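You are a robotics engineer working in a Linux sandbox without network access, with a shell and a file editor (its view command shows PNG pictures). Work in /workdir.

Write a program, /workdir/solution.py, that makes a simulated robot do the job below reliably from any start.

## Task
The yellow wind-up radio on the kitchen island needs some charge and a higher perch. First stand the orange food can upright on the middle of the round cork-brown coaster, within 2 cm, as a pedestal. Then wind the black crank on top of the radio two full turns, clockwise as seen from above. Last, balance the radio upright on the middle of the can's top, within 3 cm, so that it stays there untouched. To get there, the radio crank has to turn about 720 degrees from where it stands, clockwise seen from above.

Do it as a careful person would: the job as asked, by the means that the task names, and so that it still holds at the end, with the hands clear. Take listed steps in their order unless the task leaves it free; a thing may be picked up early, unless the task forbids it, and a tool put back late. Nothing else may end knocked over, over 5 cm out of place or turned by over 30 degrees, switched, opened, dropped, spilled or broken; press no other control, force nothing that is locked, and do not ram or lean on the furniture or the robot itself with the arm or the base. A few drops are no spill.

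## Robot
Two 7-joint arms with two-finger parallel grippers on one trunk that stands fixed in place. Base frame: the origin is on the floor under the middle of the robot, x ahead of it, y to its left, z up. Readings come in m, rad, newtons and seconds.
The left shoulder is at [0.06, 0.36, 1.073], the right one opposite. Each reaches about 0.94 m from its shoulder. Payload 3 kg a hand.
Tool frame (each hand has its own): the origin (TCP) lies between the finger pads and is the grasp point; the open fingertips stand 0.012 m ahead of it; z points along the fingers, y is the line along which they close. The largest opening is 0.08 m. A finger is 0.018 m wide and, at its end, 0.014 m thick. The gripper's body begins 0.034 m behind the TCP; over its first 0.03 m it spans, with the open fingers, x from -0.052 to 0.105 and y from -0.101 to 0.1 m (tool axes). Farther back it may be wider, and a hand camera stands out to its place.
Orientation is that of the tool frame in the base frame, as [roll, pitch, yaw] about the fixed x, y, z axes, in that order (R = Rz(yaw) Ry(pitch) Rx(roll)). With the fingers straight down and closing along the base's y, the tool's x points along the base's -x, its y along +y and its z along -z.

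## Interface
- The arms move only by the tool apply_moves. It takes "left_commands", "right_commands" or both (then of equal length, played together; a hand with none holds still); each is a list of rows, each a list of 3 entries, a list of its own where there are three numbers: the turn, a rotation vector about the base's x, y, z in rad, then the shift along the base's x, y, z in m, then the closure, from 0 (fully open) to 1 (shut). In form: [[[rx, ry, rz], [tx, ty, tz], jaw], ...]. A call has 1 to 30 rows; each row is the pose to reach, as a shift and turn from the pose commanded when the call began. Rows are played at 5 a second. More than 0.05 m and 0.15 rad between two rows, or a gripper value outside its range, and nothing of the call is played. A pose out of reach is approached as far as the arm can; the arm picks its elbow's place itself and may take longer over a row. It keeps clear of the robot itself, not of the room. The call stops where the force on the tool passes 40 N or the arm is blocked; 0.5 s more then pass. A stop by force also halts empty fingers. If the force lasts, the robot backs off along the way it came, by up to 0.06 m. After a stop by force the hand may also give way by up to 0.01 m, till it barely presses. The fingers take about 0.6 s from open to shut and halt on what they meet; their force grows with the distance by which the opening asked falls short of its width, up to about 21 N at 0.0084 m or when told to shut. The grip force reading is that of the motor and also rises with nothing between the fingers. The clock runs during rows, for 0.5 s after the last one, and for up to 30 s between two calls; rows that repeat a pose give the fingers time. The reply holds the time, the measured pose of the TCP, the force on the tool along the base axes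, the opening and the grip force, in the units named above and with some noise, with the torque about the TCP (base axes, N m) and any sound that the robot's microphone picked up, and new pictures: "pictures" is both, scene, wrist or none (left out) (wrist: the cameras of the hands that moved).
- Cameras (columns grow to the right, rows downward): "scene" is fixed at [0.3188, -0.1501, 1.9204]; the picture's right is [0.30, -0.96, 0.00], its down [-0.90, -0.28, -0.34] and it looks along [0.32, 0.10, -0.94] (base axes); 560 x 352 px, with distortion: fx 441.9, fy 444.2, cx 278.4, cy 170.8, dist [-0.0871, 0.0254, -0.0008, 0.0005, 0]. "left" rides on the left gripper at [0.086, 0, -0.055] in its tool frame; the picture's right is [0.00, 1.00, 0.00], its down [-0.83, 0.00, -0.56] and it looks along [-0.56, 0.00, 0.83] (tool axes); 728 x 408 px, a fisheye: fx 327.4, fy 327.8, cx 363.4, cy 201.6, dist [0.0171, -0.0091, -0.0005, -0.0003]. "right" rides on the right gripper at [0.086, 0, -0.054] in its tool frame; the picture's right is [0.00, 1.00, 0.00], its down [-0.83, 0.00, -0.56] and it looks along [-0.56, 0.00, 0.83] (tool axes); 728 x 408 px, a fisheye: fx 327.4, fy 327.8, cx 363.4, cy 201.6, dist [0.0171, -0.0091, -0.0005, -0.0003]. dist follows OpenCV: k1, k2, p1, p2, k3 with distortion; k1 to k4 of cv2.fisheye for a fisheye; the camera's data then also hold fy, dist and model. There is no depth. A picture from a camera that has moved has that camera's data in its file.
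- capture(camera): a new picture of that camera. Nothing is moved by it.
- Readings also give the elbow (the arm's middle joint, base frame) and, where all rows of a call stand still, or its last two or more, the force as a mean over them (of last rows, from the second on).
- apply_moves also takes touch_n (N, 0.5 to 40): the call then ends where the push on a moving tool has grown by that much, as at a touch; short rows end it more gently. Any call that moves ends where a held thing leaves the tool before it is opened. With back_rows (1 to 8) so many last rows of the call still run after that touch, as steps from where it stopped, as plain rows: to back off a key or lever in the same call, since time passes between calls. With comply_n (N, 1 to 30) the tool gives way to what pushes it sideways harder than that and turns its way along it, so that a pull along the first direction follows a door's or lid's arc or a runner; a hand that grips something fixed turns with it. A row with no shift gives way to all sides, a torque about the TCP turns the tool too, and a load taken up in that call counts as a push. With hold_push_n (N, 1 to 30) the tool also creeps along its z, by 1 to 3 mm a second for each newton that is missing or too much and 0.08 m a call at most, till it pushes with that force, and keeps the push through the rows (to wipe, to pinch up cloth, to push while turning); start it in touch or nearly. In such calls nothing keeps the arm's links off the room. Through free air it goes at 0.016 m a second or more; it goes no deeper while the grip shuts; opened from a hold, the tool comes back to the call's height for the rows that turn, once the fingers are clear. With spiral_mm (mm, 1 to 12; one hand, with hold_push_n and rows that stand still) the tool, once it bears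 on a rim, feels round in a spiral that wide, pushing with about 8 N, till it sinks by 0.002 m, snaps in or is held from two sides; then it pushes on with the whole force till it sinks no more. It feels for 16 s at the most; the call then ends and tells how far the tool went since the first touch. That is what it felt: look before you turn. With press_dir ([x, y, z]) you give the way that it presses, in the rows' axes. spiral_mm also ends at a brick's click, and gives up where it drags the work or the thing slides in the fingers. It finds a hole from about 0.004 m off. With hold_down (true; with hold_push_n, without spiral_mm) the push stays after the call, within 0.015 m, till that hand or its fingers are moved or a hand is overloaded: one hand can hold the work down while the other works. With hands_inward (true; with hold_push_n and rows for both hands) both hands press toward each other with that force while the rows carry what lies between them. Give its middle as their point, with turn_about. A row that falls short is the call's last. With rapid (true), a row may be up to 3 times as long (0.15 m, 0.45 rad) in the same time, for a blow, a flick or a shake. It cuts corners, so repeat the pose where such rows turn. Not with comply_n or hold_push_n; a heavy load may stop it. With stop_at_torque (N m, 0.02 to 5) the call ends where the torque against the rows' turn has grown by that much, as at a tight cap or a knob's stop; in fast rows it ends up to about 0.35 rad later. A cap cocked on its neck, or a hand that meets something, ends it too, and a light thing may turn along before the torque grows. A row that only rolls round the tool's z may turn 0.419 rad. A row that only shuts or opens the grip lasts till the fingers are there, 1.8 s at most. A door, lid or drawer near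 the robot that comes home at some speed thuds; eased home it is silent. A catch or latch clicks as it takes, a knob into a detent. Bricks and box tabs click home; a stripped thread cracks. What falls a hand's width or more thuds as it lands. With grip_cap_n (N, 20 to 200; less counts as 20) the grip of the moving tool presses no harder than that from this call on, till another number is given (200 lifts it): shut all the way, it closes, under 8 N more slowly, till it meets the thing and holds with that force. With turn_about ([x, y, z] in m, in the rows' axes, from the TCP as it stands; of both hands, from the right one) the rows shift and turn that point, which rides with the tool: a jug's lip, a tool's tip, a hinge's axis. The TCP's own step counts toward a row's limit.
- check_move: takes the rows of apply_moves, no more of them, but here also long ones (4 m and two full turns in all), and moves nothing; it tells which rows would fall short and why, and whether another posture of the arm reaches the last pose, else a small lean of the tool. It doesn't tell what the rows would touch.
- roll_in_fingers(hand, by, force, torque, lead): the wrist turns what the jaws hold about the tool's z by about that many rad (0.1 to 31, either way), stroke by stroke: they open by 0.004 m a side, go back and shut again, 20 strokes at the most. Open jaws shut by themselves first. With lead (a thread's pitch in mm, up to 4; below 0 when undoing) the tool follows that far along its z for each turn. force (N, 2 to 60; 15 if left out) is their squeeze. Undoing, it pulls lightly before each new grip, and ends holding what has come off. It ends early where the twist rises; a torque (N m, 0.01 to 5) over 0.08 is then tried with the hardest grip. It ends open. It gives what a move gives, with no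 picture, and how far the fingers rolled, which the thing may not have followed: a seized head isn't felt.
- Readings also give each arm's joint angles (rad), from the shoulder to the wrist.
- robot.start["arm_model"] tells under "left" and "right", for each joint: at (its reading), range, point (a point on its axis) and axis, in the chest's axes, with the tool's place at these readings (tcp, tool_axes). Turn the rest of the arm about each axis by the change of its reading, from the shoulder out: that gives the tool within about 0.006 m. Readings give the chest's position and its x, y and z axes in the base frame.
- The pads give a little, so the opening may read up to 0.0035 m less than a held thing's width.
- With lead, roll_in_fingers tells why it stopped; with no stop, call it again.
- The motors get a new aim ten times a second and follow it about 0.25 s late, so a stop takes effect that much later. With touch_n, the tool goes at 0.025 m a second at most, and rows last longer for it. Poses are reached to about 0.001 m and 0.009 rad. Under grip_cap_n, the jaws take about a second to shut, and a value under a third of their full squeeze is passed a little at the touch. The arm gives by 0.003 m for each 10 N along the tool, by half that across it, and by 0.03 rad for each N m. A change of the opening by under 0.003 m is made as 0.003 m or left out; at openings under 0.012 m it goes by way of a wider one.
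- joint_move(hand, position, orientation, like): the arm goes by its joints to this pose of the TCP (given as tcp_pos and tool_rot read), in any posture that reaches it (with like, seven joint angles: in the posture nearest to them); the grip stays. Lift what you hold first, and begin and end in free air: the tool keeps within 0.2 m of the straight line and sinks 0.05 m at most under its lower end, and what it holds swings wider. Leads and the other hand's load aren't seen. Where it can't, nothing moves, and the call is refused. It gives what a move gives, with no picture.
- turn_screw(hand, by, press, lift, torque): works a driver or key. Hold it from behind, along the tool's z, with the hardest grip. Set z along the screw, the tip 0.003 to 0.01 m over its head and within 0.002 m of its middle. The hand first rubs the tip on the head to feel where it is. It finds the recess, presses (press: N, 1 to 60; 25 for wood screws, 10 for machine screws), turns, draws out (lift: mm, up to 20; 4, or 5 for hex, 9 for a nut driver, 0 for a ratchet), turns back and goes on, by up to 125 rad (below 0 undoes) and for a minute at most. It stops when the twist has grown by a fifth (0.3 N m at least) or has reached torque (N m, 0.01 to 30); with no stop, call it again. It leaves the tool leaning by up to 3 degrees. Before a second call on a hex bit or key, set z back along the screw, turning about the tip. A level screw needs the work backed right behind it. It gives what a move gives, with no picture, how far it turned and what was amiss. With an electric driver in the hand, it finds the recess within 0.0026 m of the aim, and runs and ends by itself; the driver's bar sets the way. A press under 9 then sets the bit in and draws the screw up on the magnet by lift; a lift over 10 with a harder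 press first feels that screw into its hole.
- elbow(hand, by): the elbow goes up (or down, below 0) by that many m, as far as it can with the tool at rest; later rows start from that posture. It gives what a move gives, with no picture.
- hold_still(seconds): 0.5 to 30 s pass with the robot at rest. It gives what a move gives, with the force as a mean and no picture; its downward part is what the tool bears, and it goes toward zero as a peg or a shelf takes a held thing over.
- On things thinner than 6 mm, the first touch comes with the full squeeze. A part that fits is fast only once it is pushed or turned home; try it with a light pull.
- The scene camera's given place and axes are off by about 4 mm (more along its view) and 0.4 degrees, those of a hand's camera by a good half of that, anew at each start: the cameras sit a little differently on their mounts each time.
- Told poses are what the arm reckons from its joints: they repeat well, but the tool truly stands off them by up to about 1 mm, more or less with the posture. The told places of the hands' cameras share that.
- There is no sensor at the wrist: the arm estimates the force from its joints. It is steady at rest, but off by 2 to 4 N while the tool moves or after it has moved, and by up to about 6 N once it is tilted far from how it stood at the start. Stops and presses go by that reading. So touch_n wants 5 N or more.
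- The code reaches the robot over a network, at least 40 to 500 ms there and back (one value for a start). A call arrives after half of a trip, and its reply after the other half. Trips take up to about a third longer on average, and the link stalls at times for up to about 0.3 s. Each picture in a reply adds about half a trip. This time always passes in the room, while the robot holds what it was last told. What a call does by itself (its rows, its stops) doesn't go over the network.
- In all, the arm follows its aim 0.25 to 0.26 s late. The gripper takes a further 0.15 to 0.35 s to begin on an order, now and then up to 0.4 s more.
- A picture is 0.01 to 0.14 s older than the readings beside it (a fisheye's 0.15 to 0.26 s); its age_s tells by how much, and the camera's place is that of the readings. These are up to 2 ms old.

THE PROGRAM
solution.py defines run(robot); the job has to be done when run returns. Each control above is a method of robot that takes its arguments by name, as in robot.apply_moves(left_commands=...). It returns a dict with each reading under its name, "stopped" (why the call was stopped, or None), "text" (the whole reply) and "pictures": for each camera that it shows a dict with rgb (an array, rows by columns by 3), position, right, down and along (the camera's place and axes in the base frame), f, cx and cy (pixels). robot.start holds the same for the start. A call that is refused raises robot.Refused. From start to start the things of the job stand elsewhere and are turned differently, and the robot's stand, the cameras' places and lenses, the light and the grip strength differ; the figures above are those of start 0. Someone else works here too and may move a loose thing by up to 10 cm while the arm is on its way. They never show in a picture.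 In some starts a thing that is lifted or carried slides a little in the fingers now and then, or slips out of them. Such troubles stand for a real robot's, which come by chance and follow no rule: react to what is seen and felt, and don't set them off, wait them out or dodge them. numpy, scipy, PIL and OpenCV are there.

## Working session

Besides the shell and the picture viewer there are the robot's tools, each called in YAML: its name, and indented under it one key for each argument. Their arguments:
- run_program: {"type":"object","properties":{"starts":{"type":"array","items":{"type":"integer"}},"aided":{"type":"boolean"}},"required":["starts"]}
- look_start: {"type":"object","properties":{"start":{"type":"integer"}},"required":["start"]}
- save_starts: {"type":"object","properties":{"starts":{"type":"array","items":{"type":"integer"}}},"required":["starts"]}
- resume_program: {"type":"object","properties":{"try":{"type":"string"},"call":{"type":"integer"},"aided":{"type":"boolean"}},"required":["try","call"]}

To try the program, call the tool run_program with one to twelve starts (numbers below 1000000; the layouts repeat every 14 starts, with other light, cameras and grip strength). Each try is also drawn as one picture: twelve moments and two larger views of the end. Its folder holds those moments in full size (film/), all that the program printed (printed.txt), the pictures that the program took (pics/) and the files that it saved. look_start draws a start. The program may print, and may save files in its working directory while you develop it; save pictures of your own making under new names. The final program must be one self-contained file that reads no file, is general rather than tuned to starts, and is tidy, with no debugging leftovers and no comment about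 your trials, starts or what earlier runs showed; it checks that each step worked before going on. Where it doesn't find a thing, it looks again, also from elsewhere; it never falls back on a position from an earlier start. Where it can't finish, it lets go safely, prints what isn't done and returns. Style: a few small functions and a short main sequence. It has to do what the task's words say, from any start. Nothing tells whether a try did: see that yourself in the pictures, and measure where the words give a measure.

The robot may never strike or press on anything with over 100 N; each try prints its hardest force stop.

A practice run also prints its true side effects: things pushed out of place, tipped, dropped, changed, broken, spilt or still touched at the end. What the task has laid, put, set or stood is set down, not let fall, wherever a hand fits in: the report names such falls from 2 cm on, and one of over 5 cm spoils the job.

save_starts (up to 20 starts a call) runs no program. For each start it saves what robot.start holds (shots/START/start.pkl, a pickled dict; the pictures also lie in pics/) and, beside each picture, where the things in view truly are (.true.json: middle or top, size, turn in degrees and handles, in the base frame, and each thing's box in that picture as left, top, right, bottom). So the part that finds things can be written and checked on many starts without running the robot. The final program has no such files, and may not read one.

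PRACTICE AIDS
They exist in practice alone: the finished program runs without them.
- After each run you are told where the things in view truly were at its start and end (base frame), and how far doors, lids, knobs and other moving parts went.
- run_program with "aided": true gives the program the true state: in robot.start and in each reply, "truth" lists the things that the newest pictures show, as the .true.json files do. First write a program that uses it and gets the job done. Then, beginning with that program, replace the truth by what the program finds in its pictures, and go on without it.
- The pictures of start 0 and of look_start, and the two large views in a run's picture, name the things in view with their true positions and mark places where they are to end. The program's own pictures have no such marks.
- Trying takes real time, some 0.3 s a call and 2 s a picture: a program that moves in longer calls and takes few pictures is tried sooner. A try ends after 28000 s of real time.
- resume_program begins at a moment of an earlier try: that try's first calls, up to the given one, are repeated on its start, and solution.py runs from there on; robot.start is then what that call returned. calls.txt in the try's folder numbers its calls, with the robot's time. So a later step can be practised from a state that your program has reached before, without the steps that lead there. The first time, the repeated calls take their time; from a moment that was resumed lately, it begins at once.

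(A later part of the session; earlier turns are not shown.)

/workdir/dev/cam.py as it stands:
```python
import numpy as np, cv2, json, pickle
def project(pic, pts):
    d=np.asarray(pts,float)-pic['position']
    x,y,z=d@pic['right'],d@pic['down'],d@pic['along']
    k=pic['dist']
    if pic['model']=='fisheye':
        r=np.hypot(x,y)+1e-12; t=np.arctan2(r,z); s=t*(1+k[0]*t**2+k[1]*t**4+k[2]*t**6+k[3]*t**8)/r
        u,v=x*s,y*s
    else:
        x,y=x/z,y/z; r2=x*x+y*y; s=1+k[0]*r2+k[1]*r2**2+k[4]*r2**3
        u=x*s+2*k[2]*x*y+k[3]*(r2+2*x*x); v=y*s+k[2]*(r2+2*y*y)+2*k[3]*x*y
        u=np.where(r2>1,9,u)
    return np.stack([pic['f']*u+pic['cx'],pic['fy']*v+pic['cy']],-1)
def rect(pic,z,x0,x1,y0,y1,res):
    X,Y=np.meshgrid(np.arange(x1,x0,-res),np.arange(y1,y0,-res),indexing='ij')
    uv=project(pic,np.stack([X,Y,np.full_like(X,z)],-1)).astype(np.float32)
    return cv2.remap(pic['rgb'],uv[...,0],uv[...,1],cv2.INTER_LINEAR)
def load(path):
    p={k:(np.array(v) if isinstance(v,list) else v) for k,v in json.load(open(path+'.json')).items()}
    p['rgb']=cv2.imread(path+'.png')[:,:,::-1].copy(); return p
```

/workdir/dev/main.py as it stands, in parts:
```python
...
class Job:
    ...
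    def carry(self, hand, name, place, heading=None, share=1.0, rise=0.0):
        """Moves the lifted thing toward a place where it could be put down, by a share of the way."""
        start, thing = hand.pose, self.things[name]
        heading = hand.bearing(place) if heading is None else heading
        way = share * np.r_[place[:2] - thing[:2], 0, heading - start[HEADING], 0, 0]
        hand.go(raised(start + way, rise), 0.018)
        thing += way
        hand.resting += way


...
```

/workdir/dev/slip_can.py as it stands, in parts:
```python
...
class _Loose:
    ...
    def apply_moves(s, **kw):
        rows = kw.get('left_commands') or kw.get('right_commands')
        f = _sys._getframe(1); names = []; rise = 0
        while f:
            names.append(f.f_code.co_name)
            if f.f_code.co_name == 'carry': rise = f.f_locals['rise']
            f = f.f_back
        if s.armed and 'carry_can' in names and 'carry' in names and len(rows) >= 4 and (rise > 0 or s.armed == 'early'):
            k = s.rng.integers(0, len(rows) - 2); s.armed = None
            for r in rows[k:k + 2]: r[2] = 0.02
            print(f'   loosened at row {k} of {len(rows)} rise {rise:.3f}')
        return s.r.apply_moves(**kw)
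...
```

run_program:
  starts: [302,303,304,308]
  aided: true

```text
start 302: the program ran to its end; ended at 298 s after 150 calls; force stops 0; side effects: coaster was pushed out of place; picture: runs/027_start302/film.png
truly, at the start (base frame, m): peaches can middle [0.617, 0.14, 0.965], turned 117.0 degrees; coaster middle [0.708, 0.346, 0.913], turned 16.0 degrees; radio crank middle [0.804, -0.163, 1.021], turned to -0.0 degrees (shut 0.0, open 360.0); crank weather radio middle [0.804, -0.129, 0.958], turned -90.0 degrees; radio band dial middle [0.76, -0.171, 0.94], turned to 0.0 degrees (shut 0.0, open 120.0); radio switch middle [0.76, -0.123, 0.943], turned to -0.0 degrees (shut 0.0, open 30.0)
truly, at the end (base frame, m): peaches can middle [0.75, 0.428, 0.971], turned -135.0 degrees; coaster middle [0.751, 0.433, 0.913], turned 14.0 degrees; radio crank middle [0.804, -0.163, 1.021], turned to -0.0 degrees (shut 0.0, open 360.0); crank weather radio middle [0.804, -0.129, 0.958], turned -90.0 degrees; kitchen scale tare button middle [0.803, 0.568, 0.941], slid to -0.0 (shut 0.0, open 0.002); white paper bag middle [0.94, 0.29, 0.999]; kitchen scale middle [0.88, 0.62, 0.925], turned -90.0 degrees; island middle top drawer middle [0.736, 0.415, 0.744], slid to 0.0 (shut 0.0, open 0.39); coffee mill crank middle [0.9, 0.794, 1.059], turned to 0.0 degrees (shut 0.0, open 360.0); cereal bowl middle [0.88, 0.1, 0.941], turned 180.0 degrees
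truly, parts that move: radio crank turns from 0 (shut) to 360 (open) degrees: -0 at the start, -0 to -0 on the way, -0 at the end; radio band dial turns from 0 (shut) to 120 (open) degrees: 0 at the start, 0 to 0 on the way, 0 at the end; radio switch turns from 0 (shut) to 30 (open) degrees: -0 at the start, -0 to -0 on the way, -0 at the end; island right drawer slides from 0 (shut) to 390 (open) mm: 0 at the start, 0 to 0 on the way, 0 at the end; island middle top drawer slides from 0 (shut) to 390 (open) mm: 0 at the start, 0 to 0 on the way, 0 at the end; kitchen scale tare button slides from 0 (shut) to 2 (open) mm: -0 at the start, -0 to -0 on the way, -0 at the end; coffee mill crank turns from 0 (shut) to 360 (open) degrees: 0 at the start, 0 to 0 on the way, 0 at the end
   loosened at row 1 of 6 rise 0.000
round 0: 1 steps [0.705 0.343 0.916 0 [0.708 0.346 0.910 0
  again: the can is no longer between the fingers
   loosened at row 3 of 8 rise 0.022
round 1: 3 steps [0.712 0.348 0.916 0 [0.709 0.346 0.910 0
   loosened at row 3 of 8 rise 0.022
round 2: 1 steps [0.710 0.354 0.916 0 [0.711 0.351 0.910 0
   loosened at row 0 of 8 rise 0.022
round 3: 1 steps [0.723 0.373 0.916 0 [0.724 0.378 0.910 0
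   loosened at row 2 of 8 rise 0.022
round 4: 1 steps [0.750 0.428 0.916 0 [0.751 0.433 0.910 0

start 303: the program ran to its end; ended at 262 s after 171 calls; force stops 0; side effects: none; picture: runs/027_start303/film.png
truly, at the start (base frame, m): peaches can middle [0.706, -0.041, 0.965], turned -1.0 degrees; coaster middle [0.61, 0.099, 0.913], turned -81.0 degrees; radio crank middle [0.881, -0.153, 1.021], turned to -0.0 degrees (shut 0.0, open 360.0); crank weather radio middle [0.881, -0.119, 0.958], turned -90.0 degrees
truly, at the end (base frame, m): peaches can middle [0.611, 0.107, 0.971], turned 86.0 degrees; coaster middle [0.609, 0.112, 0.913], turned -79.0 degrees; radio crank middle [0.881, -0.153, 1.021], turned to -0.0 degrees (shut 0.0, open 360.0); crank weather radio middle [0.881, -0.119, 0.958], turned -90.0 degrees; cereal bowl middle [0.88, 0.1, 0.941], turned 180.0 degrees; radio switch middle [0.837, -0.113, 0.943], turned to -0.0 degrees (shut 0.0, open 30.0); radio band dial middle [0.837, -0.161, 0.94], turned to 0.0 degrees (shut 0.0, open 120.0); white paper bag middle [0.94, 0.29, 0.999]
truly, parts that move: radio crank turns from 0 (shut) to 360 (open) degrees: -0 at the start, -0 to -0 on the way, -0 at the end; radio switch turns from 0 (shut) to 30 (open) degrees: -0 at the start, -0 to -0 on the way, -0 at the end; radio band dial turns from 0 (shut) to 120 (open) degrees: 0 at the start, 0 to 0 on the way, 0 at the end; island right drawer slides from 0 (shut) to 390 (open) mm: 0 at the start, 0 to 0 on the way, 0 at the end
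   loosened at row 1 of 6 rise 0.000
round 0: 1 steps [0.615 0.106 0.916 0 [0.610 0.105 0.910 0
   loosened at row 2 of 8 rise 0.022
round 1: 1 steps [0.600 0.104 0.916 0 [0.610 0.107 0.910 0
  again: the can is no longer between the fingers
   loosened at row 3 of 8 rise 0.022
round 2: 4 steps [0.607 0.112 0.916 0 [0.609 0.112 0.910 0
   loosened at row 0 of 8 rise 0.022
round 3: 1 steps [0.612 0.112 0.916 0 [0.609 0.112 0.910 0
   loosened at row 5 of 8 rise 0.022
round 4: 1 steps [0.611 0.107 0.916 0 [0.609 0.112 0.910 0

start 304: the program ran to its end; ended at 283 s after 157 calls; force stops 0; side effects: coaster was pushed out of place; picture: runs/027_start304/film.png
truly, at the start (base frame, m): peaches can middle [0.693, -0.05, 0.965], turned 41.0 degrees; coaster middle [0.656, 0.225, 0.913], turned 94.0 degrees; radio crank middle [0.797, -0.091, 1.021], turned to -0.0 degrees (shut 0.0, open 360.0); crank weather radio middle [0.797, -0.057, 0.958], turned -90.0 degrees
truly, at the end (base frame, m): peaches can middle [0.65, 0.321, 0.971], turned 158.0 degrees; coaster middle [0.648, 0.321, 0.913], turned 101.0 degrees; radio crank middle [0.808, -0.099, 1.021], turned to 0.0 degrees (shut 0.0, open 360.0); crank weather radio middle [0.805, -0.065, 0.958], turned -85.0 degrees; white paper bag middle [0.94, 0.34, 0.999]; cereal bowl middle [0.88, 0.15, 0.941], turned 180.0 degrees; kitchen scale tare button middle [0.803, 0.618, 0.941], slid to -0.0 (shut 0.0, open 0.002); island middle top drawer middle [0.736, 0.465, 0.744], slid to 0.0 (shut 0.0, open 0.39)
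truly, parts that move: radio crank turns from 0 (shut) to 360 (open) degrees: -0 at the start, -0 to -0 on the way, 0 at the end; radio switch turns from 0 (shut) to 30 (open) degrees: -0 at the start, -0 to -0 on the way, -0 at the end; radio band dial turns from 0 (shut) to 120 (open) degrees: 0 at the start, 0 to 0 on the way, 0 at the end; island right drawer slides from 0 (shut) to 390 (open) mm: 0 at the start, 0 to 0 on the way, 0 at the end; island middle top drawer slides from 0 (shut) to 390 (open) mm: 0 at the start, 0 to 0 on the way, 0 at the end; kitchen scale tare button slides from 0 (shut) to 2 (open) mm: -0 at the start, -0 to -0 on the way, -0 at the end
   loosened at row 2 of 9 rise 0.000
round 0: 1 steps [0.661 0.220 0.916 0 [0.656 0.225 0.910 0
   loosened at row 3 of 8 rise 0.022
round 1: 1 steps [0.659 0.251 0.916 0 [0.655 0.253 0.910 0
   loosened at row 2 of 8 rise 0.022
round 2: 1 steps [0.659 0.253 0.916 0 [0.655 0.250 0.910 0
   loosened at row 1 of 8 rise 0.022
  again: the left hand lost its hold
round 3: 3 steps [0.653 0.321 0.916 0 [0.648 0.321 0.910 0
   loosened at row 5 of 8 rise 0.022
round 4: 1 steps [0.650 0.321 0.916 0 [0.648 0.321 0.910 0

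start 308: the program ran to its end; ended at 276 s after 150 calls; force stops 0; side effects: coaster was pushed out of place; picture: runs/027_start308/film.png
truly, at the start (base frame, m): peaches can middle [0.592, -0.059, 0.965], turned 148.0 degrees; coaster middle [0.726, 0.085, 0.913], turned -170.0 degrees; radio crank middle [0.77, -0.227, 1.021], turned to -0.0 degrees (shut 0.0, open 360.0); crank weather radio middle [0.77, -0.193, 0.958], turned -90.0 degrees
truly, at the end (base frame, m): peaches can middle [0.796, 0.129, 0.971], turned -131.0 degrees; coaster middle [0.806, 0.128, 0.913], turned -174.0 degrees; radio crank middle [0.77, -0.227, 1.021], turned to -0.0 degrees (shut 0.0, open 360.0); crank weather radio middle [0.77, -0.193, 0.958], turned -90.0 degrees; white paper bag middle [0.94, 0.24, 0.999]; cereal bowl middle [0.88, 0.05, 0.941], turned 180.0 degrees; radio switch middle [0.726, -0.187, 0.943], turned to -0.0 degrees (shut 0.0, open 30.0); mug middle [1.092, 0.055, 0.958], turned -120.0 degrees; kitchen scale tare button middle [0.803, 0.518, 0.941], slid to -0.0 (shut 0.0, open 0.002); island right drawer middle [0.736, -0.039, 0.744], slid to 0.0 (shut 0.0, open 0.39); radio band dial middle [0.726, -0.235, 0.94], turned to 0.0 degrees (shut 0.0, open 120.0); quarter coin middle [1.016, -0.123, 0.911], turned -179.0 degrees; island middle top drawer middle [0.736, 0.365, 0.744], slid to 0.0 (shut 0.0, open 0.39)
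truly, parts that move: radio crank turns from 0 (shut) to 360 (open) degrees: -0 at the start, -0 to -0 on the way, -0 at the end; radio switch turns from 0 (shut) to 30 (open) degrees: -0 at the start, -0 to -0 on the way, -0 at the end; radio band dial turns from 0 (shut) to 120 (open) degrees: 0 at the start, 0 to 0 on the way, 0 at the end; island right drawer slides from 0 (shut) to 390 (open) mm: 0 at the start, 0 to 0 on the way, 0 at the end; island middle top drawer slides from 0 (shut) to 390 (open) mm: 0 at the start, 0 to 0 on the way, 0 at the end; kitchen scale tare button slides from 0 (shut) to 2 (open) mm: -0 at the start, -0 to -0 on the way, -0 at the end
  again: the fingers did not get around the can
   loosened at row 2 of 8 rise 0.022
round 0: 3 steps [0.765 0.125 0.916 0 [0.768 0.129 0.910 0
   loosened at row 2 of 8 rise 0.022
round 1: 1 steps [0.768 0.132 0.916 0 [0.768 0.129 0.910 0
   loosened at row 5 of 8 rise 0.022
round 2: 1 steps [0.760 0.131 0.916 0 [0.768 0.129 0.910 0
   loosened at row 0 of 8 rise 0.022
round 3: 1 steps [0.782 0.128 0.916 0 [0.785 0.128 0.910 0
   loosened at row 0 of 8 rise 0.022
round 4: 1 steps [0.796 0.129 0.916 0 [0.806 0.128 0.910 0
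```

```bash
cd /workdir && f(){ sed 's/ ra\[[^]]*\]//; s/_run\/stand_can\///' | cut -c1-190; }; grep -B5 -A4 "no longer" runs/027_start30[23]/trace.txt -h | f; echo; grep -v "fit can" runs/027_start302/trace.txt | grep -A14 "loosened at row 2" | f; echo;  grep -v "fit can" runs/027_start304/trace.txt | grep -A8 "loosened at row 1" | f; echo; grep -v "fit can" runs/027_start308/trace.txt | grep -m1 -B3 -A14 "loosened at row 2" | f
```

```text
      fit coaster 0.89 [0.707 0.345 0.910 0 0 0] err[-0.7 -0.7 0.0 0.0 0.0 0.0]
36 73.7 l take/go/apply_moves [0.63  0.156 1.076] F[-0.5 -1.1  0.1] w0.0799
37 78.1 l take/apply_moves [0.63  0.156 0.995] F[-1.3 -1.   0.1] w0.0799
38 79.3 l take/look/apply_moves [0.63  0.157 0.996] F[-1.3 -0.9  0.3] w0.0799 pic10 ca[0.562 0.086 0.910 0 0 0] co[0.708 0.346 0.910 0 0 0]
      fit can 0.00 [0.630 0.156 0.913 2 0 0] err[68.1 70.4 3.0 2.0 0.0 0.0]
##   again: the can is no longer between the fingers
39 81.1 l _run/let_go/release/apply_moves [0.63  0.157 0.996] F[-1.1 -0.9  0.2] w0.0799
40 83.2 l _run/let_go/release/apply_moves [0.63  0.157 1.076] F[-1.   0.8 -1.1] w0.0799
41 85.0 l inspect/apply_moves [0.58  0.16  1.122] F[-0.2 -0.7 -0.7] w0.0799
42 86.1 l inspect/find/look/apply_moves [0.58  0.16  1.123] F[-0.9 -0.4 -0.4] w0.0799 pic11 ca[0.562 0.086 0.910 0 0 0] co[0.708 0.346 0.910 0 0 0]
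--
      fit coaster 0.93 [0.611 0.106 0.910 0 0 0] err[1.1 -0.9 0.0 0.0 0.0 0.0]
68 103.3 r take/go/apply_moves [ 0.716 -0.035  1.076] F[-1.5 -0.3 -0.7] w0.08
69 107.1 r take/apply_moves [ 0.716 -0.035  0.996] F[-0.5 -0.2 -0.6] w0.08
70 107.8 r take/look/apply_moves [ 0.716 -0.035  0.996] F[-0.4 -0.3 -0.6] w0.08 pic18 ca[0.628 -0.043 0.910 0 0 0] co[0.610 0.107 0.910 0 0 0]
      fit can 0.00 [0.716 -0.035 0.913 -0 0 0] err[87.9 7.9 3.0 -0.1 0.0 0.0]
##   again: the can is no longer between the fingers
71 108.9 r _run/let_go/release/apply_moves [ 0.716 -0.035  0.996] F[-0.3 -0.3 -0.7] w0.08
72 110.7 r _run/let_go/release/apply_moves [ 0.715 -0.035  1.076] F[-0.8 -0.3 -0.9] w0.08
73 111.8 r inspect/apply_moves [ 0.679 -0.068  1.123] F[-0.8 -0.9 -1.6] w0.08
74 112.6 r inspect/find/look/apply_moves [ 0.679 -0.069  1.123] F[-2.  -0.1 -0.7] w0.08 pic19 ca[0.628 -0.043 0.910 0 0 0] co[0.610 0.107 0.910 0 0 0]

##    loosened at row 2 of 8 rise 0.022
141 282.8 l carry_can/carry/go/apply_moves [0.723 0.376 1.029] F[ 0.  -2.3 -6. ] w0.074
142 283.9 l centre_over_coaster/look/apply_moves [0.723 0.377 1.03 ] F[-0.7 -0.9 -5.5] w0.074 pic38 ca[0.723 0.374 0.919 0 4 0] co[0.751 0.433 0.910 0 0 0]
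      fit coaster 0.95 [0.750 0.431 0.910 0 0 0] err[-1.4 -2.0 0.0 0.0 0.0 0.0]
      fit coaster 0.95 [0.750 0.431 0.910 0 0 0] err[-1.4 -1.9 0.0 0.0 0.0 0.0]
143 286.0 l centre_over_coaster/carry/go/apply_moves [0.75  0.431 1.03 ] F[-1.  -1.4 -5. ] w0.074
144 287.2 l centre_over_coaster/look/apply_moves [0.75  0.431 1.03 ] F[-0.6 -0.6 -5. ] w0.074 pic39 ca[0.750 0.428 0.919 0 4 0] co[0.751 0.433 0.910 0 0 0]
      fit coaster 0.86 [0.750 0.433 0.910 0 0 0] err[-0.5 0.1 0.0 0.0 0.0 0.0]
      fit coaster 0.86 [0.750 0.433 0.910 0 0 0] err[-0.5 0.0 0.0 0.0 0.0 0.0]
145 289.2 l set_down/apply_moves [0.75  0.431 1.026] F[ 0.  -0.4 -2. ] w0.074 STOP stopped in row 4 (left hand): the force on the tool changed by as much
146 290.8 l set_down/apply_moves [0.75  0.431 1.026] F[ 0.5  0.  -2.2] w0.074 STOP stopped in row 3 (left hand): the force on the tool changed by as much
147 292.3 l release/apply_moves [0.75  0.431 1.025] F[-0.9 -0.6  0.9] w0.0799
148 294.5 l release/apply_moves [0.749 0.431 1.106] F[-1.1 -0.6  0.1] w0.0799
149 296.1 l inspect/apply_moves [0.7   0.437 1.122] F[-0.5 -1.6  0.4] w0.0799
150 297.3 l inspect/find/look/apply_moves [0.7   0.437 1.123] F[-0.2 -0.5  0. ] w0.0799 pic40 ca[0.750 0.428 0.916 0 0 0] co[0.751 0.433 0.910 0 0 0]

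##    loosened at row 1 of 8 rise 0.022
105 190.1 l carry_can/carry/go/apply_moves [0.653 0.249 1.031] F[ 0.2  1.8 -6.1] w0.0689
##   again: the left hand lost its hold
106 191.6 l _run/let_go/release/apply_moves [0.653 0.248 1.031] F[-0.4  0.8 -0.8] w0.0798
107 193.6 l _run/let_go/release/apply_moves [0.654 0.249 1.111] F[-1.7  0.7 -0.4] w0.0798
108 195.3 l inspect/apply_moves [0.604 0.129 1.123] F[ 0.9  2.3 -0.7] w0.0798
109 196.3 l inspect/find/look/apply_moves [0.604 0.129 1.123] F[ 0.6  2.1 -0.3] w0.0798 pic27 ca[0.665 0.235 0.910 0 0 0] co[0.648 0.321 0.910 0 0 0]
      fit coaster 0.95 [0.649 0.319 0.910 0 0 0] err[1.3 -2.4 0.0 0.0 0.0 0.0]
      fit coaster 0.95 [0.649 0.318 0.910 0 0 0] err[0.5 -2.6 0.0 0.0 0.0 0.0]

19 38.6 l carry_can/lift/go/apply_moves [ 0.634 -0.001  1.008] F[-0.3  0.1 -5.7] w0.0738
20 39.6 l carry_can/lift/look/apply_moves [ 0.635 -0.     1.008] F[ 0.2  0.8 -5.3] w0.0738 pic5 ca[0.637 -0.002 0.922 0 0 0] co[0.726 0.085 0.910 0 0 0]
21 40.8 l carry_can/carry/go/apply_moves [ 0.635 -0.     1.008] F[ 0.2  0.8 -5.4] w0.0738
##    loosened at row 2 of 8 rise 0.022
22 43.2 l carry_can/carry/go/apply_moves [0.726 0.085 1.029] F[-1.3  0.2 -5.1] w0.0742
23 44.2 l centre_over_coaster/look/apply_moves [0.726 0.086 1.03 ] F[-0.2  0.2 -4.3] w0.0742 pic6 ca[0.726 0.084 0.921 0 2 0] co[0.768 0.129 0.910 0 0 0]
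      fit coaster 0.95 [0.766 0.127 0.910 0 0 0] err[-2.5 -1.6 0.0 0.0 0.0 0.0]
      fit coaster 0.95 [0.766 0.128 0.910 0 0 0] err[-2.4 -1.5 0.0 0.0 0.0 0.0]
24 46.0 l centre_over_coaster/carry/go/apply_moves [0.767 0.129 1.03 ] F[-0.1 -0.8 -4.9] w0.0742
25 47.0 l centre_over_coaster/look/apply_moves [0.766 0.128 1.03 ] F[-0.2 -1.1 -5.1] w0.0742 pic7 ca[0.766 0.126 0.921 0 3 0] co[0.768 0.129 0.910 0 0 0]
      fit coaster 0.91 [0.767 0.129 0.910 0 0 0] err[-1.0 -0.2 0.0 0.0 0.0 0.0]
      fit coaster 0.92 [0.767 0.129 0.910 0 0 0] err[-1.0 -0.1 0.0 0.0 0.0 0.0]
26 48.9 l set_down/apply_moves [0.766 0.128 1.024] F[ 0.1 -0.5 -2.7] w0.0742 STOP stopped in row 4 (left hand): the force on the tool changed by as much
27 50.2 l set_down/apply_moves [0.766 0.128 1.024] F[-0.4  0.2 -1.6] w0.0738 STOP stopped in row 3 (left hand): the force on the tool changed by as much
28 51.6 l release/apply_moves [0.766 0.128 1.024] F[-0.3 -0.1  1.7] w0.0801
29 53.5 l release/apply_moves [0.766 0.128 1.104] F[ 0.9  0.7 -0.3] w0.0801
30 54.9 l inspect/apply_moves [0.723 0.153 1.123] F[-0.3 -0.4  0.1] w0.0801
31 55.9 l inspect/find/look/apply_moves [0.723 0.153 1.123] F[ 0.6 -0.6  0.2] w0.0801 pic8 ca[0.765 0.125 0.916 0 0 0] co[0.768 0.129 0.910 0 0 0]
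```

```bash
cd /workdir && sed -i 's/hand.go(raised(start + way, rise), 0.018)/hand.go(raised(start + way, rise), 0.008 if rise else 0.018)/' dev/main.py && sed -i 's/k = s.rng.integers(0, len(rows) - 2)/k = s.rng.integers(0, max(1, int(len(rows) * 0.7)))/' dev/slip_can.py && cat dev/main.py dev/wrapper.py dev/slip_can.py > solution.py
```

```text
(no output)
```

run_program:
  starts: [302,308,305]
  aided: true

```text
start 302: the program ran to its end; ended at 280 s after 135 calls; force stops 0; side effects: coaster was pushed out of place; picture: runs/028_start302/film.png
truly, at the start (base frame, m): peaches can middle [0.617, 0.14, 0.965], turned 117.0 degrees; coaster middle [0.708, 0.346, 0.913], turned 16.0 degrees; radio crank middle [0.804, -0.163, 1.021], turned to -0.0 degrees (shut 0.0, open 360.0); crank weather radio middle [0.804, -0.129, 0.958], turned -90.0 degrees; radio band dial middle [0.76, -0.171, 0.94], turned to 0.0 degrees (shut 0.0, open 120.0); radio switch middle [0.76, -0.123, 0.943], turned to -0.0 degrees (shut 0.0, open 30.0)
truly, at the end (base frame, m): peaches can middle [0.708, 0.398, 0.971], turned 170.0 degrees; coaster middle [0.722, 0.395, 0.913], turned 15.0 degrees; radio crank middle [0.804, -0.163, 1.021], turned to -0.0 degrees (shut 0.0, open 360.0); crank weather radio middle [0.804, -0.129, 0.958], turned -90.0 degrees; white paper bag middle [0.94, 0.29, 0.999]; cereal bowl middle [0.88, 0.1, 0.941], turned 180.0 degrees; kitchen scale tare button middle [0.803, 0.568, 0.941], slid to -0.0 (shut 0.0, open 0.002); island middle top drawer middle [0.736, 0.415, 0.744], slid to 0.0 (shut 0.0, open 0.39)
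truly, parts that move: radio crank turns from 0 (shut) to 360 (open) degrees: -0 at the start, -0 to -0 on the way, -0 at the end; radio band dial turns from 0 (shut) to 120 (open) degrees: 0 at the start, 0 to 0 on the way, 0 at the end; radio switch turns from 0 (shut) to 30 (open) degrees: -0 at the start, -0 to -0 on the way, -0 at the end; island right drawer slides from 0 (shut) to 390 (open) mm: 0 at the start, 0 to 0 on the way, 0 at the end; island middle top drawer slides from 0 (shut) to 390 (open) mm: 0 at the start, 0 to 0 on the way, 0 at the end; kitchen scale tare button slides from 0 (shut) to 2 (open) mm: -0 at the start, -0 to -0 on the way, -0 at the end; coffee mill crank turns from 0 (shut) to 360 (open) degrees: 0 at the start, 0 to 0 on the way, 0 at the end
   loosened at row 2 of 6 rise 0.000
round 0: 1 steps [0.702 0.343 0.916 0 [0.708 0.346 0.910 0
   loosened at row 5 of 16 rise 0.022
round 1: 1 steps [0.708 0.354 0.916 0 [0.707 0.351 0.910 0
   loosened at row 4 of 16 rise 0.022
round 2: 1 steps [0.722 0.393 0.916 0 [0.722 0.395 0.910 0
   loosened at row 8 of 16 rise 0.022
round 3: 1 steps [0.716 0.397 0.916 0 [0.723 0.395 0.910 0
   loosened at row 8 of 16 rise 0.022
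  again: the left hand lost its hold
round 4: 2 steps [0.708 0.398 0.916 0 [0.722 0.395 0.910 0

start 308: the program ran to its end; ended at 318 s after 177 calls; force stops 0; side effects: coaster was pushed out of place; picture: runs/028_start308/film.png
truly, at the start (base frame, m): peaches can middle [0.592, -0.059, 0.965], turned 148.0 degrees; coaster middle [0.726, 0.085, 0.913], turned -170.0 degrees; radio crank middle [0.77, -0.227, 1.021], turned to -0.0 degrees (shut 0.0, open 360.0); crank weather radio middle [0.77, -0.193, 0.958], turned -90.0 degrees
truly, at the end (base frame, m): peaches can middle [0.776, 0.091, 0.971], turned -151.0 degrees; coaster middle [0.784, 0.084, 0.913], turned -173.0 degrees; radio crank middle [0.77, -0.227, 1.021], turned to -0.0 degrees (shut 0.0, open 360.0); crank weather radio middle [0.77, -0.193, 0.958], turned -90.0 degrees; cereal bowl middle [0.88, 0.05, 0.941], turned 180.0 degrees; white paper bag middle [0.94, 0.24, 0.999]; radio switch middle [0.726, -0.187, 0.943], turned to -0.0 degrees (shut 0.0, open 30.0); radio band dial middle [0.726, -0.235, 0.94], turned to 0.0 degrees (shut 0.0, open 120.0); mug middle [1.092, 0.055, 0.958], turned -120.0 degrees; island right drawer middle [0.736, -0.039, 0.744], slid to 0.0 (shut 0.0, open 0.39); quarter coin middle [1.016, -0.123, 0.911], turned -179.0 degrees; penny coin middle [1.043, -0.126, 0.911], turned 147.0 degrees; nickel coin middle [0.998, -0.181, 0.911], turned -92.0 degrees; nickel coin middle [1.026, -0.16, 0.911], turned 162.0 degrees
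truly, parts that move: radio crank turns from 0 (shut) to 360 (open) degrees: -0 at the start, -0 to -0 on the way, -0 at the end; radio switch turns from 0 (shut) to 30 (open) degrees: -0 at the start, -0 to -0 on the way, -0 at the end; radio band dial turns from 0 (shut) to 120 (open) degrees: 0 at the start, 0 to 0 on the way, 0 at the end; island right drawer slides from 0 (shut) to 390 (open) mm: 0 at the start, 0 to 0 on the way, 0 at the end; island middle top drawer slides from 0 (shut) to 390 (open) mm: 0 at the start, 0 to 0 on the way, 0 at the end; kitchen scale tare button slides from 0 (shut) to 2 (open) mm: -0 at the start, -0 to -0 on the way, -0 at the end
   loosened at row 1 of 8 rise 0.000
round 0: 1 steps [0.739 0.079 0.916 0 [0.732 0.085 0.910 0
   loosened at row 0 of 16 rise 0.022
round 1: 1 steps [0.743 0.086 0.916 0 [0.746 0.085 0.910 0
   loosened at row 10 of 16 rise 0.022
  again: the left hand lost its hold
round 2: 4 steps [0.746 0.086 0.916 0 [0.747 0.085 0.910 0
   loosened at row 3 of 16 rise 0.022
round 3: 1 steps [0.777 0.085 0.916 0 [0.783 0.085 0.910 0
   loosened at row 7 of 16 rise 0.022
round 4: 1 steps [0.776 0.091 0.916 0 [0.784 0.084 0.910 0

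start 305: the program ran to its end; ended at 304 s after 177 calls; force stops 0; side effects: coaster was pushed out of place; picture: runs/028_start305/film.png
truly, at the start (base frame, m): peaches can middle [0.747, -0.044, 0.965], turned -36.0 degrees; coaster middle [0.65, 0.133, 0.913], turned -80.0 degrees; radio crank middle [0.861, -0.183, 1.021], turned to -0.0 degrees (shut 0.0, open 360.0); crank weather radio middle [0.861, -0.149, 0.958], turned -90.0 degrees; white paper bag middle [0.94, 0.29, 0.999]; cereal bowl middle [0.88, 0.1, 0.941], turned 180.0 degrees
truly, at the end (base frame, m): peaches can middle [0.651, 0.184, 0.971], turned 68.0 degrees; coaster middle [0.652, 0.184, 0.913], turned -84.0 degrees; radio crank middle [0.861, -0.183, 1.021], turned to -0.0 degrees (shut 0.0, open 360.0); crank weather radio middle [0.861, -0.149, 0.958], turned -90.0 degrees; cereal bowl middle [0.88, 0.1, 0.941], turned 180.0 degrees; white paper bag middle [0.94, 0.29, 0.999]; island right drawer middle [0.736, 0.012, 0.744], slid to 0.0 (shut 0.0, open 0.39); radio switch middle [0.817, -0.143, 0.943], turned to -0.0 degrees (shut 0.0, open 30.0); kitchen scale tare button middle [0.803, 0.568, 0.941], slid to -0.0 (shut 0.0, open 0.002); island middle top drawer middle [0.736, 0.415, 0.744], slid to 0.0 (shut 0.0, open 0.39)
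truly, parts that move: radio crank turns from 0 (shut) to 360 (open) degrees: -0 at the start, -0 to -0 on the way, -0 at the end; radio switch turns from 0 (shut) to 30 (open) degrees: -0 at the start, -0 to -0 on the way, -0 at the end; radio band dial turns from 0 (shut) to 120 (open) degrees: 0 at the start, 0 to 0 on the way, 0 at the end; island right drawer slides from 0 (shut) to 390 (open) mm: 0 at the start, 0 to 0 on the way, 0 at the end; kitchen scale tare button slides from 0 (shut) to 2 (open) mm: -0 at the start, -0 to -0 on the way, -0 at the end; island middle top drawer slides from 0 (shut) to 390 (open) mm: 0 at the start, 0 to 0 on the way, 0 at the end
  again: the can is no longer between the fingers
   loosened at row 2 of 16 rise 0.022
round 0: 3 steps [0.652 0.167 0.916 0 [0.650 0.169 0.910 0
   loosened at row 5 of 16 rise 0.022
round 1: 1 steps [0.645 0.167 0.916 0 [0.650 0.169 0.910 0
   loosened at row 10 of 16 rise 0.022
round 2: 1 steps [0.652 0.166 0.916 0 [0.651 0.169 0.910 0
   loosened at row 0 of 16 rise 0.022
round 3: 1 steps [0.651 0.183 0.916 0 [0.651 0.184 0.910 0
   loosened at row 10 of 16 rise 0.022
round 4: 2 steps [0.651 0.184 0.916 0 [0.652 0.184 0.910 0
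```

```bash
cd /workdir && cp dev/main.py dev/main_v5.py && cat dev/main.py dev/wrapper.py > solution.py
```

```text
(no output)
```

run_program:
  starts: [330,331,332,333,334,335,336]
  aided: true

```text
start 330: the program ran to its end; ended at 246 s after 93 calls; force stops 0; side effects: none; picture: runs/029_start330/film.png
truly, at the start (base frame, m): peaches can middle [0.617, 0.14, 0.965], turned 117.0 degrees; coaster middle [0.708, 0.346, 0.913], turned 16.0 degrees; radio crank middle [0.804, -0.163, 1.021], turned to -0.0 degrees (shut 0.0, open 360.0); crank weather radio middle [0.804, -0.129, 0.958], turned -90.0 degrees
truly, at the end (base frame, m): peaches can middle [0.71, 0.344, 0.971], turned 137.0 degrees; coaster middle [0.708, 0.346, 0.913], turned 16.0 degrees; radio crank middle [0.709, 0.312, 1.137], turned to 725.4 degrees (shut 0.0, open 360.0); crank weather radio middle [0.712, 0.346, 1.074], turned -90.0 degrees; radio switch middle [0.668, 0.352, 1.058], turned to -0.0 degrees (shut 0.0, open 30.0); radio band dial middle [0.668, 0.304, 1.056], turned to 0.0 degrees (shut 0.0, open 120.0)
truly, parts that move: radio crank turns from 0 (shut) to 360 (open) degrees: -0 at the start, -0.5 to 725.7 on the way, 725.4 at the end; radio switch turns from 0 (shut) to 30 (open) degrees: -0 at the start, -0 to -0 on the way, -0 at the end; radio band dial turns from 0 (shut) to 120 (open) degrees: 0 at the start, 0 to 0 on the way, 0 at the end; island right drawer slides from 0 (shut) to 390 (open) mm: 0 at the start, 0 to 0 on the way, 0 at the end; island middle top drawer slides from 0 (shut) to 390 (open) mm: 0 at the start, 0 to 0 on the way, 0 at the end; kitchen scale tare button slides from 0 (shut) to 2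 (open) mm: -0 at the start, -0 to -0 on the way, -0 at the end
Done: the wound radio stands on the can on the coaster

start 331: the program ran to its end; ended at 268 s after 98 calls; force stops 0; side effects: none; picture: runs/029_start331/film.png
truly, at the start (base frame, m): peaches can middle [0.706, -0.041, 0.965], turned -1.0 degrees; coaster middle [0.61, 0.099, 0.913], turned -81.0 degrees; radio crank middle [0.881, -0.153, 1.021], turned to -0.0 degrees (shut 0.0, open 360.0); crank weather radio middle [0.881, -0.119, 0.958], turned -90.0 degrees
truly, at the end (base frame, m): peaches can middle [0.61, 0.099, 0.971], turned 19.0 degrees; coaster middle [0.61, 0.099, 0.913], turned -81.0 degrees; radio crank middle [0.607, 0.07, 1.137], turned to 730.1 degrees (shut 0.0, open 360.0); crank weather radio middle [0.612, 0.103, 1.074], turned -90.0 degrees; radio switch middle [0.569, 0.109, 1.059], turned to -0.0 degrees (shut 0.0, open 30.0); radio band dial middle [0.568, 0.061, 1.056], turned to 0.0 degrees (shut 0.0, open 120.0)
truly, parts that move: radio crank turns from 0 (shut) to 360 (open) degrees: -0 at the start, -0.1 to 730.2 on the way, 730.1 at the end; radio switch turns from 0 (shut) to 30 (open) degrees: -0 at the start, -0 to -0 on the way, -0 at the end; radio band dial turns from 0 (shut) to 120 (open) degrees: 0 at the start, 0 to 0 on the way, 0 at the end; island right drawer slides from 0 (shut) to 390 (open) mm: 0 at the start, 0 to 0 on the way, 0 at the end
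Trying again: the fingers did not get around the can
Done: the wound radio stands on the can on the coaster

start 332: the program ran to its end; ended at 246 s after 102 calls; force stops 0; side effects: none; picture: runs/029_start332/film.png
truly, at the start (base frame, m): peaches can middle [0.693, -0.05, 0.965], turned 41.0 degrees; coaster middle [0.656, 0.225, 0.913], turned 94.0 degrees; radio crank middle [0.797, -0.091, 1.021], turned to -0.0 degrees (shut 0.0, open 360.0); crank weather radio middle [0.797, -0.057, 0.958], turned -90.0 degrees; radio band dial middle [0.753, -0.099, 0.94], turned to 0.0 degrees (shut 0.0, open 120.0); radio switch middle [0.753, -0.051, 0.943], turned to -0.0 degrees (shut 0.0, open 30.0)
truly, at the end (base frame, m): peaches can middle [0.658, 0.224, 0.971], turned 73.0 degrees; coaster middle [0.656, 0.225, 0.913], turned 94.0 degrees; radio crank middle [0.655, 0.192, 1.137], turned to 724.6 degrees (shut 0.0, open 360.0); crank weather radio middle [0.658, 0.226, 1.074], turned -90.0 degrees; radio switch middle [0.614, 0.232, 1.058], turned to -0.0 degrees (shut 0.0, open 30.0); radio band dial middle [0.614, 0.184, 1.056], turned to 0.0 degrees (shut 0.0, open 120.0)
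truly, parts that move: radio crank turns from 0 (shut) to 360 (open) degrees: -0 at the start, -1.2 to 724.7 on the way, 724.6 at the end; radio band dial turns from 0 (shut) to 120 (open) degrees: 0 at the start, 0 to 0 on the way, 0 at the end; radio switch turns from 0 (shut) to 30 (open) degrees: -0 at the start, -0 to -0 on the way, -0 at the end; island right drawer slides from 0 (shut) to 390 (open) mm: 0 at the start, 0 to 0 on the way, 0 at the end; island middle top drawer slides from 0 (shut) to 390 (open) mm: 0 at the start, 0 to 0 on the way, 0 at the end; kitchen scale tare button slides from 0 (shut) to 2 (open) mm: -0 at the start, -0 to -0 on the way, -0 at the end
Trying again: the can is no longer between the fingers
Done: the wound radio stands on the can on the coaster

start 333: the program ran to its end; ended at 223 s after 91 calls; force stops 0; side effects: none; picture: runs/029_start333/film.png
truly, at the start (base frame, m): peaches can middle [0.747, -0.044, 0.965], turned -36.0 degrees; coaster middle [0.65, 0.133, 0.913], turned -80.0 degrees; radio crank middle [0.861, -0.183, 1.021], turned to -0.0 degrees (shut 0.0, open 360.0); crank weather radio middle [0.861, -0.149, 0.958], turned -90.0 degrees
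truly, at the end (base frame, m): peaches can middle [0.651, 0.134, 0.971], turned -21.0 degrees; coaster middle [0.65, 0.133, 0.913], turned -80.0 degrees; radio crank middle [0.647, 0.1, 1.137], turned to 726.7 degrees (shut 0.0, open 360.0); crank weather radio middle [0.651, 0.134, 1.074], turned -89.0 degrees; radio switch middle [0.607, 0.139, 1.059], turned to -0.0 degrees (shut 0.0, open 30.0); radio band dial middle [0.607, 0.091, 1.056], turned to 0.0 degrees (shut 0.0, open 120.0)
truly, parts that move: radio crank turns from 0 (shut) to 360 (open) degrees: -0 at the start, -0.4 to 726.7 on the way, 726.7 at the end; radio switch turns from 0 (shut) to 30 (open) degrees: -0 at the start, -0 to -0 on the way, -0 at the end; radio band dial turns from 0 (shut) to 120 (open) degrees: 0 at the start, 0 to 0 on the way, 0 at the end; island right drawer slides from 0 (shut) to 390 (open) mm: 0 at the start, 0 to 0 on the way, 0 at the end
Done: the wound radio stands on the can on the coaster

start 334: the program ran to its end; ended at 218 s after 99 calls; force stops 0; side effects: none; picture: runs/029_start334/film.png
truly, at the start (base frame, m): peaches can middle [0.711, 0.095, 0.965], turned 123.0 degrees; coaster middle [0.543, 0.112, 0.913], turned -77.0 degrees; radio crank middle [0.855, -0.221, 1.021], turned to -0.0 degrees (shut 0.0, open 360.0); crank weather radio middle [0.855, -0.187, 0.958], turned -90.0 degrees; radio switch middle [0.811, -0.181, 0.943], turned to -0.0 degrees (shut 0.0, open 30.0); radio band dial middle [0.811, -0.229, 0.94], turned to 0.0 degrees (shut 0.0, open 120.0)
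truly, at the end (base frame, m): peaches can middle [0.545, 0.111, 0.971], turned 118.0 degrees; coaster middle [0.543, 0.112, 0.913], turned -77.0 degrees; radio crank middle [0.539, 0.082, 1.137], turned to 726.6 degrees (shut 0.0, open 360.0); crank weather radio middle [0.543, 0.115, 1.074], turned -91.0 degrees; radio switch middle [0.5, 0.121, 1.059], turned to -0.0 degrees (shut 0.0, open 30.0); radio band dial middle [0.499, 0.074, 1.056], turned to 0.0 degrees (shut 0.0, open 120.0)
truly, parts that move: radio crank turns from 0 (shut) to 360 (open) degrees: -0 at the start, -0.5 to 726.9 on the way, 726.6 at the end; radio switch turns from 0 (shut) to 30 (open) degrees: -0 at the start, -0 to -0 on the way, -0 at the end; radio band dial turns from 0 (shut) to 120 (open) degrees: 0 at the start, 0 to 0 on the way, 0 at the end; island right drawer slides from 0 (shut) to 390 (open) mm: 0 at the start, 0 to 0 on the way, 0 at the end; island middle top drawer slides from 0 (shut) to 390 (open) mm: 0 at the start, 0 to 0 on the way, 0 at the end
Done: the wound radio stands on the can on the coaster

start 335: the program ran to its end; ended at 222 s after 96 calls; force stops 0; side effects: none; picture: runs/029_start335/film.png
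truly, at the start (base frame, m): peaches can middle [0.618, -0.063, 0.965], turned 18.0 degrees; coaster middle [0.546, 0.105, 0.913], turned -82.0 degrees; radio crank middle [0.886, -0.205, 1.021], turned to -0.0 degrees (shut 0.0, open 360.0); crank weather radio middle [0.886, -0.171, 0.958], turned -90.0 degrees
truly, at the end (base frame, m): peaches can middle [0.548, 0.106, 0.971], turned 44.0 degrees; coaster middle [0.546, 0.105, 0.913], turned -82.0 degrees; radio crank middle [0.546, 0.073, 1.137], turned to 727.1 degrees (shut 0.0, open 360.0); crank weather radio middle [0.549, 0.107, 1.074], turned -89.0 degrees; radio switch middle [0.506, 0.112, 1.058], turned to -0.0 degrees (shut 0.0, open 30.0); radio band dial middle [0.506, 0.064, 1.056], turned to 0.0 degrees (shut 0.0, open 120.0)
truly, parts that move: radio crank turns from 0 (shut) to 360 (open) degrees: -0 at the start, -0.5 to 727.1 on the way, 727.1 at the end; radio switch turns from 0 (shut) to 30 (open) degrees: -0 at the start, -0 to -0 on the way, -0 at the end; radio band dial turns from 0 (shut) to 120 (open) degrees: 0 at the start, 0 to 0 on the way, 0 at the end; island right drawer slides from 0 (shut) to 390 (open) mm: 0 at the start, 0 to 0 on the way, 0 at the end; coin bank lid turns from 0 (shut) to 90 (open) degrees: -0 at the start, -0 to -0 on the way, -0 at the end
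Trying again: the fingers did not get around the can
Done: the wound radio stands on the can on the coaster

start 336: the program ran to its end; ended at 225 s after 101 calls; force stops 0; side effects: none; picture: runs/029_start336/film.png
truly, at the start (base frame, m): peaches can middle [0.592, -0.059, 0.965], turned 148.0 degrees; coaster middle [0.726, 0.085, 0.913], turned -170.0 degrees; radio crank middle [0.77, -0.227, 1.021], turned to -0.0 degrees (shut 0.0, open 360.0); crank weather radio middle [0.77, -0.193, 0.958], turned -90.0 degrees; radio band dial middle [0.726, -0.235, 0.94], turned to 0.0 degrees (shut 0.0, open 120.0); radio switch middle [0.726, -0.187, 0.943], turned to -0.0 degrees (shut 0.0, open 30.0); cereal bowl middle [0.88, 0.05, 0.941], turned 180.0 degrees
truly, at the end (base frame, m): peaches can middle [0.728, 0.083, 0.971], turned -177.0 degrees; coaster middle [0.726, 0.085, 0.913], turned -170.0 degrees; radio crank middle [0.726, 0.051, 1.137], turned to 724.4 degrees (shut 0.0, open 360.0); crank weather radio middle [0.729, 0.084, 1.074], turned -90.0 degrees
truly, parts that move: radio crank turns from 0 (shut) to 360 (open) degrees: -0 at the start, -0 to 724.4 on the way, 724.4 at the end; radio band dial turns from 0 (shut) to 120 (open) degrees: 0 at the start, 0 to 0 on the way, 0 at the end; radio switch turns from 0 (shut) to 30 (open) degrees: -0 at the start, -0 to -0 on the way, -0 at the end; island right drawer slides from 0 (shut) to 390 (open) mm: 0 at the start, 0 to 0 on the way, 0 at the end; island middle top drawer slides from 0 (shut) to 390 (open) mm: 0 at the start, 0 to 0 on the way, 0 at the end
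Trying again: the fingers did not get around the can
Done: the wound radio stands on the can on the coaster
```

```bash
cd /workdir && python dev/stats.py '029*' | cut -c1-170; for s in 331 335 336; do grep -v "fit " runs/029_start$s/trace.txt | grep -B4 -A5 "did not get around" | sed 's/ ra\[[^]]*\]//; s/ co\[[^]]*\]//' | grep -E "pic|STOP" | cut -c1-150; echo; done; grep -h "can_moved" -A2 runs/029*/trace.txt | grep "fit can" | cut -c1-110
```

```text
029_start331 7 20.7 r stand_can/take [ 0.705 -0.041  1.033] F[0.2 0.1 1.3] w0.0799 STOP stopped in row 12 (right hand): the force on the tool changed by as mu
029_start331 ## Trying again: the fingers did not get around the can
029_start332 ## Trying again: the can is no longer between the fingers
029_start335 7 16.0 r stand_can/take [ 0.617 -0.064  1.032] F[ 0.8 -0.5  2.5] w0.08 STOP stopped in row 12 (right hand): the force on the tool changed by as mu
029_start335 ## Trying again: the fingers did not get around the can
029_start336 8 17.1 l stand_can/take [ 0.591 -0.057  1.032] F[-0.9  0.4  2.8] w0.08 STOP stopped in row 12 (left hand): the force on the tool changed by as muc
029_start336 ## Trying again: the fingers did not get around the can
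('DR/inspect', 'radio') 7 miss 0 low 0.58 029_start335:8:r rms [2.4 0.8 0.  0.6 1.4] worst 029_start331:8:r [3.6 0.8]
('DR/take', 'radio') 7 miss 0 low 0.51 029_start333:7:r rms [1.5 0.8 0.  0.6 1.4] worst 029_start335:9:r [3.  0.9]
('PR/inspect', 'can') 7 miss 0 low 0.55 029_start335:17:r rms [1.5 1.1 3.  5.7 0. ] worst 029_start330:16:l [ 2.2 -1.6]
('PR/inspect', 'coaster') 7 miss 0 low 0.82 029_start334:17:r rms [0.7 1.7 0.  0.  0. ] worst 029_start334:17:r [-0.6 -3.6]
('PR/inspect', 'radio') 7 miss 0 low 0.78 029_start330:17:l rms [0.7 1.1 0.  0.3 0.5] worst 029_start334:18:r [ 0.1 -2.4]
('PR/lift', 'radio') 14 miss 0 low 0.58 029_start334:21:r rms [0.5 1.3 1.8 0.4 0.6] worst 029_start334:21:r [ 0.7 -3. ]
('PR/set_on_can', 'radio') 7 miss 0 low 0.53 029_start334:23:r rms [4.3 6.4 0.  2.5 4.2] worst 029_start334:23:r [  2.1 -16.1]
('PR/set_on_can/can_moved', 'can') 7 miss 0 low 0.46 029_start333:20:r rms [ 7.5 10.1  3.   0.   0. ] worst 029_start332:23:r [14.1 14.5]
('PR/take', 'radio') 7 miss 0 low 0.67 029_start331:19:r rms [0.4 1.  0.  0.3 0.6] worst 029_start334:19:r [-0.5 -1.8]
('SC/carry_can/lift', 'can') 7 miss 0 low 0.62 029_start331:5:l rms [1.8 1.2 4.7 0.  0. ] worst 029_start332:6:l [-2.3  1.7]
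('SC/centre_over_coaster', 'coaster') 7 miss 0 low 0.92 029_start332:7:l rms [0.4 0.7 0.  0.  0. ] worst 029_start330:5:l [-0.2 -1.6]
('SC/inspect', 'can') 22 miss 0 low 0.50 029_start332:3:l rms [1.7 1.2 3.  0.  0. ] worst 029_start335:2:r [-1.8 -2.5]
('SC/inspect', 'coaster') 22 miss 0 low 0.83 029_start330:2:l rms [1.  1.2 0.  0.  0. ] worst 029_start330:2:l [-0.3 -3.5]
('SC/take', 'can') 8 miss 0 low 0.55 029_start332:2:l rms [0.7 0.5 3.  0.  0. ] worst 029_start332:2:l [-1.4  1. ]
('WC/inspect', 'radio') 29 miss 0 low 0.61 029_start334:12:r rms [1.6 1.8 0.  0.6 0.9] worst 029_start336:16:r [5.  6.8]
('WC/take', 'radio') 22 miss 0 low 0.51 029_start336:13:r rms [1.1 1.7 0.  0.5 0.6] worst 029_start336:15:r [0.7 5.2]
('find', 'can') 7 miss 0 low 0.43 029_start333:0:r rms [4.8 3.4 3.  0.  0. ] worst 029_start332:0:r [ 7.7 -6.3]
('find', 'coaster') 8 miss 1 low 0.76 029_start332:0:r rms [4.1 4.1 0.  0.  0. ] worst 029_start336:0:r [-8.5 -5.8]
('find', 'radio') 7 miss 0 low 0.53 029_start333:0:r rms [4.9 3.5 0.  2.1 4.8] worst 029_start331:0:r [8.8 0.3]
[('perch_radio/lift/go', '10', '029_start333:78'), ('perch_radio/lift/look', '9', '029_start333:79'), ('perch_radio/carry/go', '9', '029_start333:80'), ('perch_radio/set_
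5 15.4 r stand_can/inspect/find/look [ 0.669 -0.059  1.123] F[ 0.7 -1.3  0. ] w0.0799 pic1 ca[0.706 -0.041 0.910 0 0 0]
7 20.7 r stand_can/take [ 0.705 -0.041  1.033] F[0.2 0.1 1.3] w0.0799 STOP stopped in row 12 (right hand): the force on the tool changed by as mu
11 26.9 r stand_can/inspect/find/look [ 0.669 -0.075  1.123] F[1.6 0.1 1.9] w0.0799 pic2 ca[0.701 0.030 0.910 0 0 0]

5 11.6 r stand_can/inspect/find/look [ 0.577 -0.084  1.123] F[0.6 0.  0.7] w0.08 pic1 ca[0.618 -0.063 0.910 0 0 0]
7 16.0 r stand_can/take [ 0.617 -0.064  1.032] F[ 0.8 -0.5  2.5] w0.08 STOP stopped in row 12 (right hand): the force on the tool changed by as mu
11 21.0 r stand_can/inspect/find/look [ 0.581 -0.099  1.123] F[ 1.7 -1.1  1.7] w0.08 pic2 ca[0.631 -0.003 0.910 0 0 0]

6 12.6 l stand_can/inspect/find/look [ 0.555 -0.025  1.123] F[-0.2  0.   2.2] w0.08 pic1 ca[0.592 -0.059 0.910 0 0 0]
8 17.1 l stand_can/take [ 0.591 -0.057  1.032] F[-0.9  0.4  2.8] w0.08 STOP stopped in row 12 (left hand): the force on the tool changed by as muc
12 21.7 l stand_can/inspect/find/look [ 0.544 -0.037  1.123] F[0.1 0.1 1.1] w0.08 pic2 ca[0.558 -0.108 0.910 0 0 0]

      fit can 0.58 [0.718 0.355 0.913 0 0 0] err[7.7 11.2 -3.0 0.0 0.0 0.0]
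      fit can 0.58 [0.715 0.350 0.913 20 0 0] err[5.2 6.0 -3.0 19.9 0.0 0.0]
      fit can 0.69 [0.614 0.093 0.913 0 0 0] err[3.9 -7.2 -3.0 0.0 0.0 0.0]
      fit can 0.69 [0.614 0.092 0.913 15 0 0] err[4.2 -8.0 -3.0 15.1 0.0 0.0]
      fit can 0.50 [0.672 0.238 0.913 0 0 0] err[14.1 14.5 -3.0 0.0 0.0 0.0]
      fit can 0.50 [0.671 0.231 0.913 31 0 0] err[13.5 6.6 -3.0 30.7 0.0 0.0]
      fit can 0.46 [0.658 0.146 0.913 0 0 0] err[6.7 11.7 -3.0 0.0 0.0 0.0]
      fit can 0.46 [0.657 0.139 0.913 15 0 0] err[5.5 5.5 -3.0 14.9 0.0 0.0]
      fit can 0.83 [0.548 0.103 0.913 0 0 0] err[3.0 -7.7 -3.0 0.0 0.0 0.0]
      fit can 0.83 [0.549 0.103 0.913 -5 0 0] err[3.6 -8.5 -3.0 -5.3 0.0 0.0]
      fit can 0.78 [0.548 0.097 0.913 0 0 0] err[0.2 -8.9 -3.0 0.0 0.0 0.0]
      fit can 0.78 [0.549 0.097 0.913 25 0 0] err[1.0 -9.0 -3.0 24.8 0.0 0.0]
      fit can 0.86 [0.736 0.090 0.913 0 0 0] err[8.3 7.1 -3.0 0.0 0.0 0.0]
      fit can 0.86 [0.736 0.090 0.913 34 0 0] err[8.4 7.2 -3.0 33.9 0.0 0.0]
```

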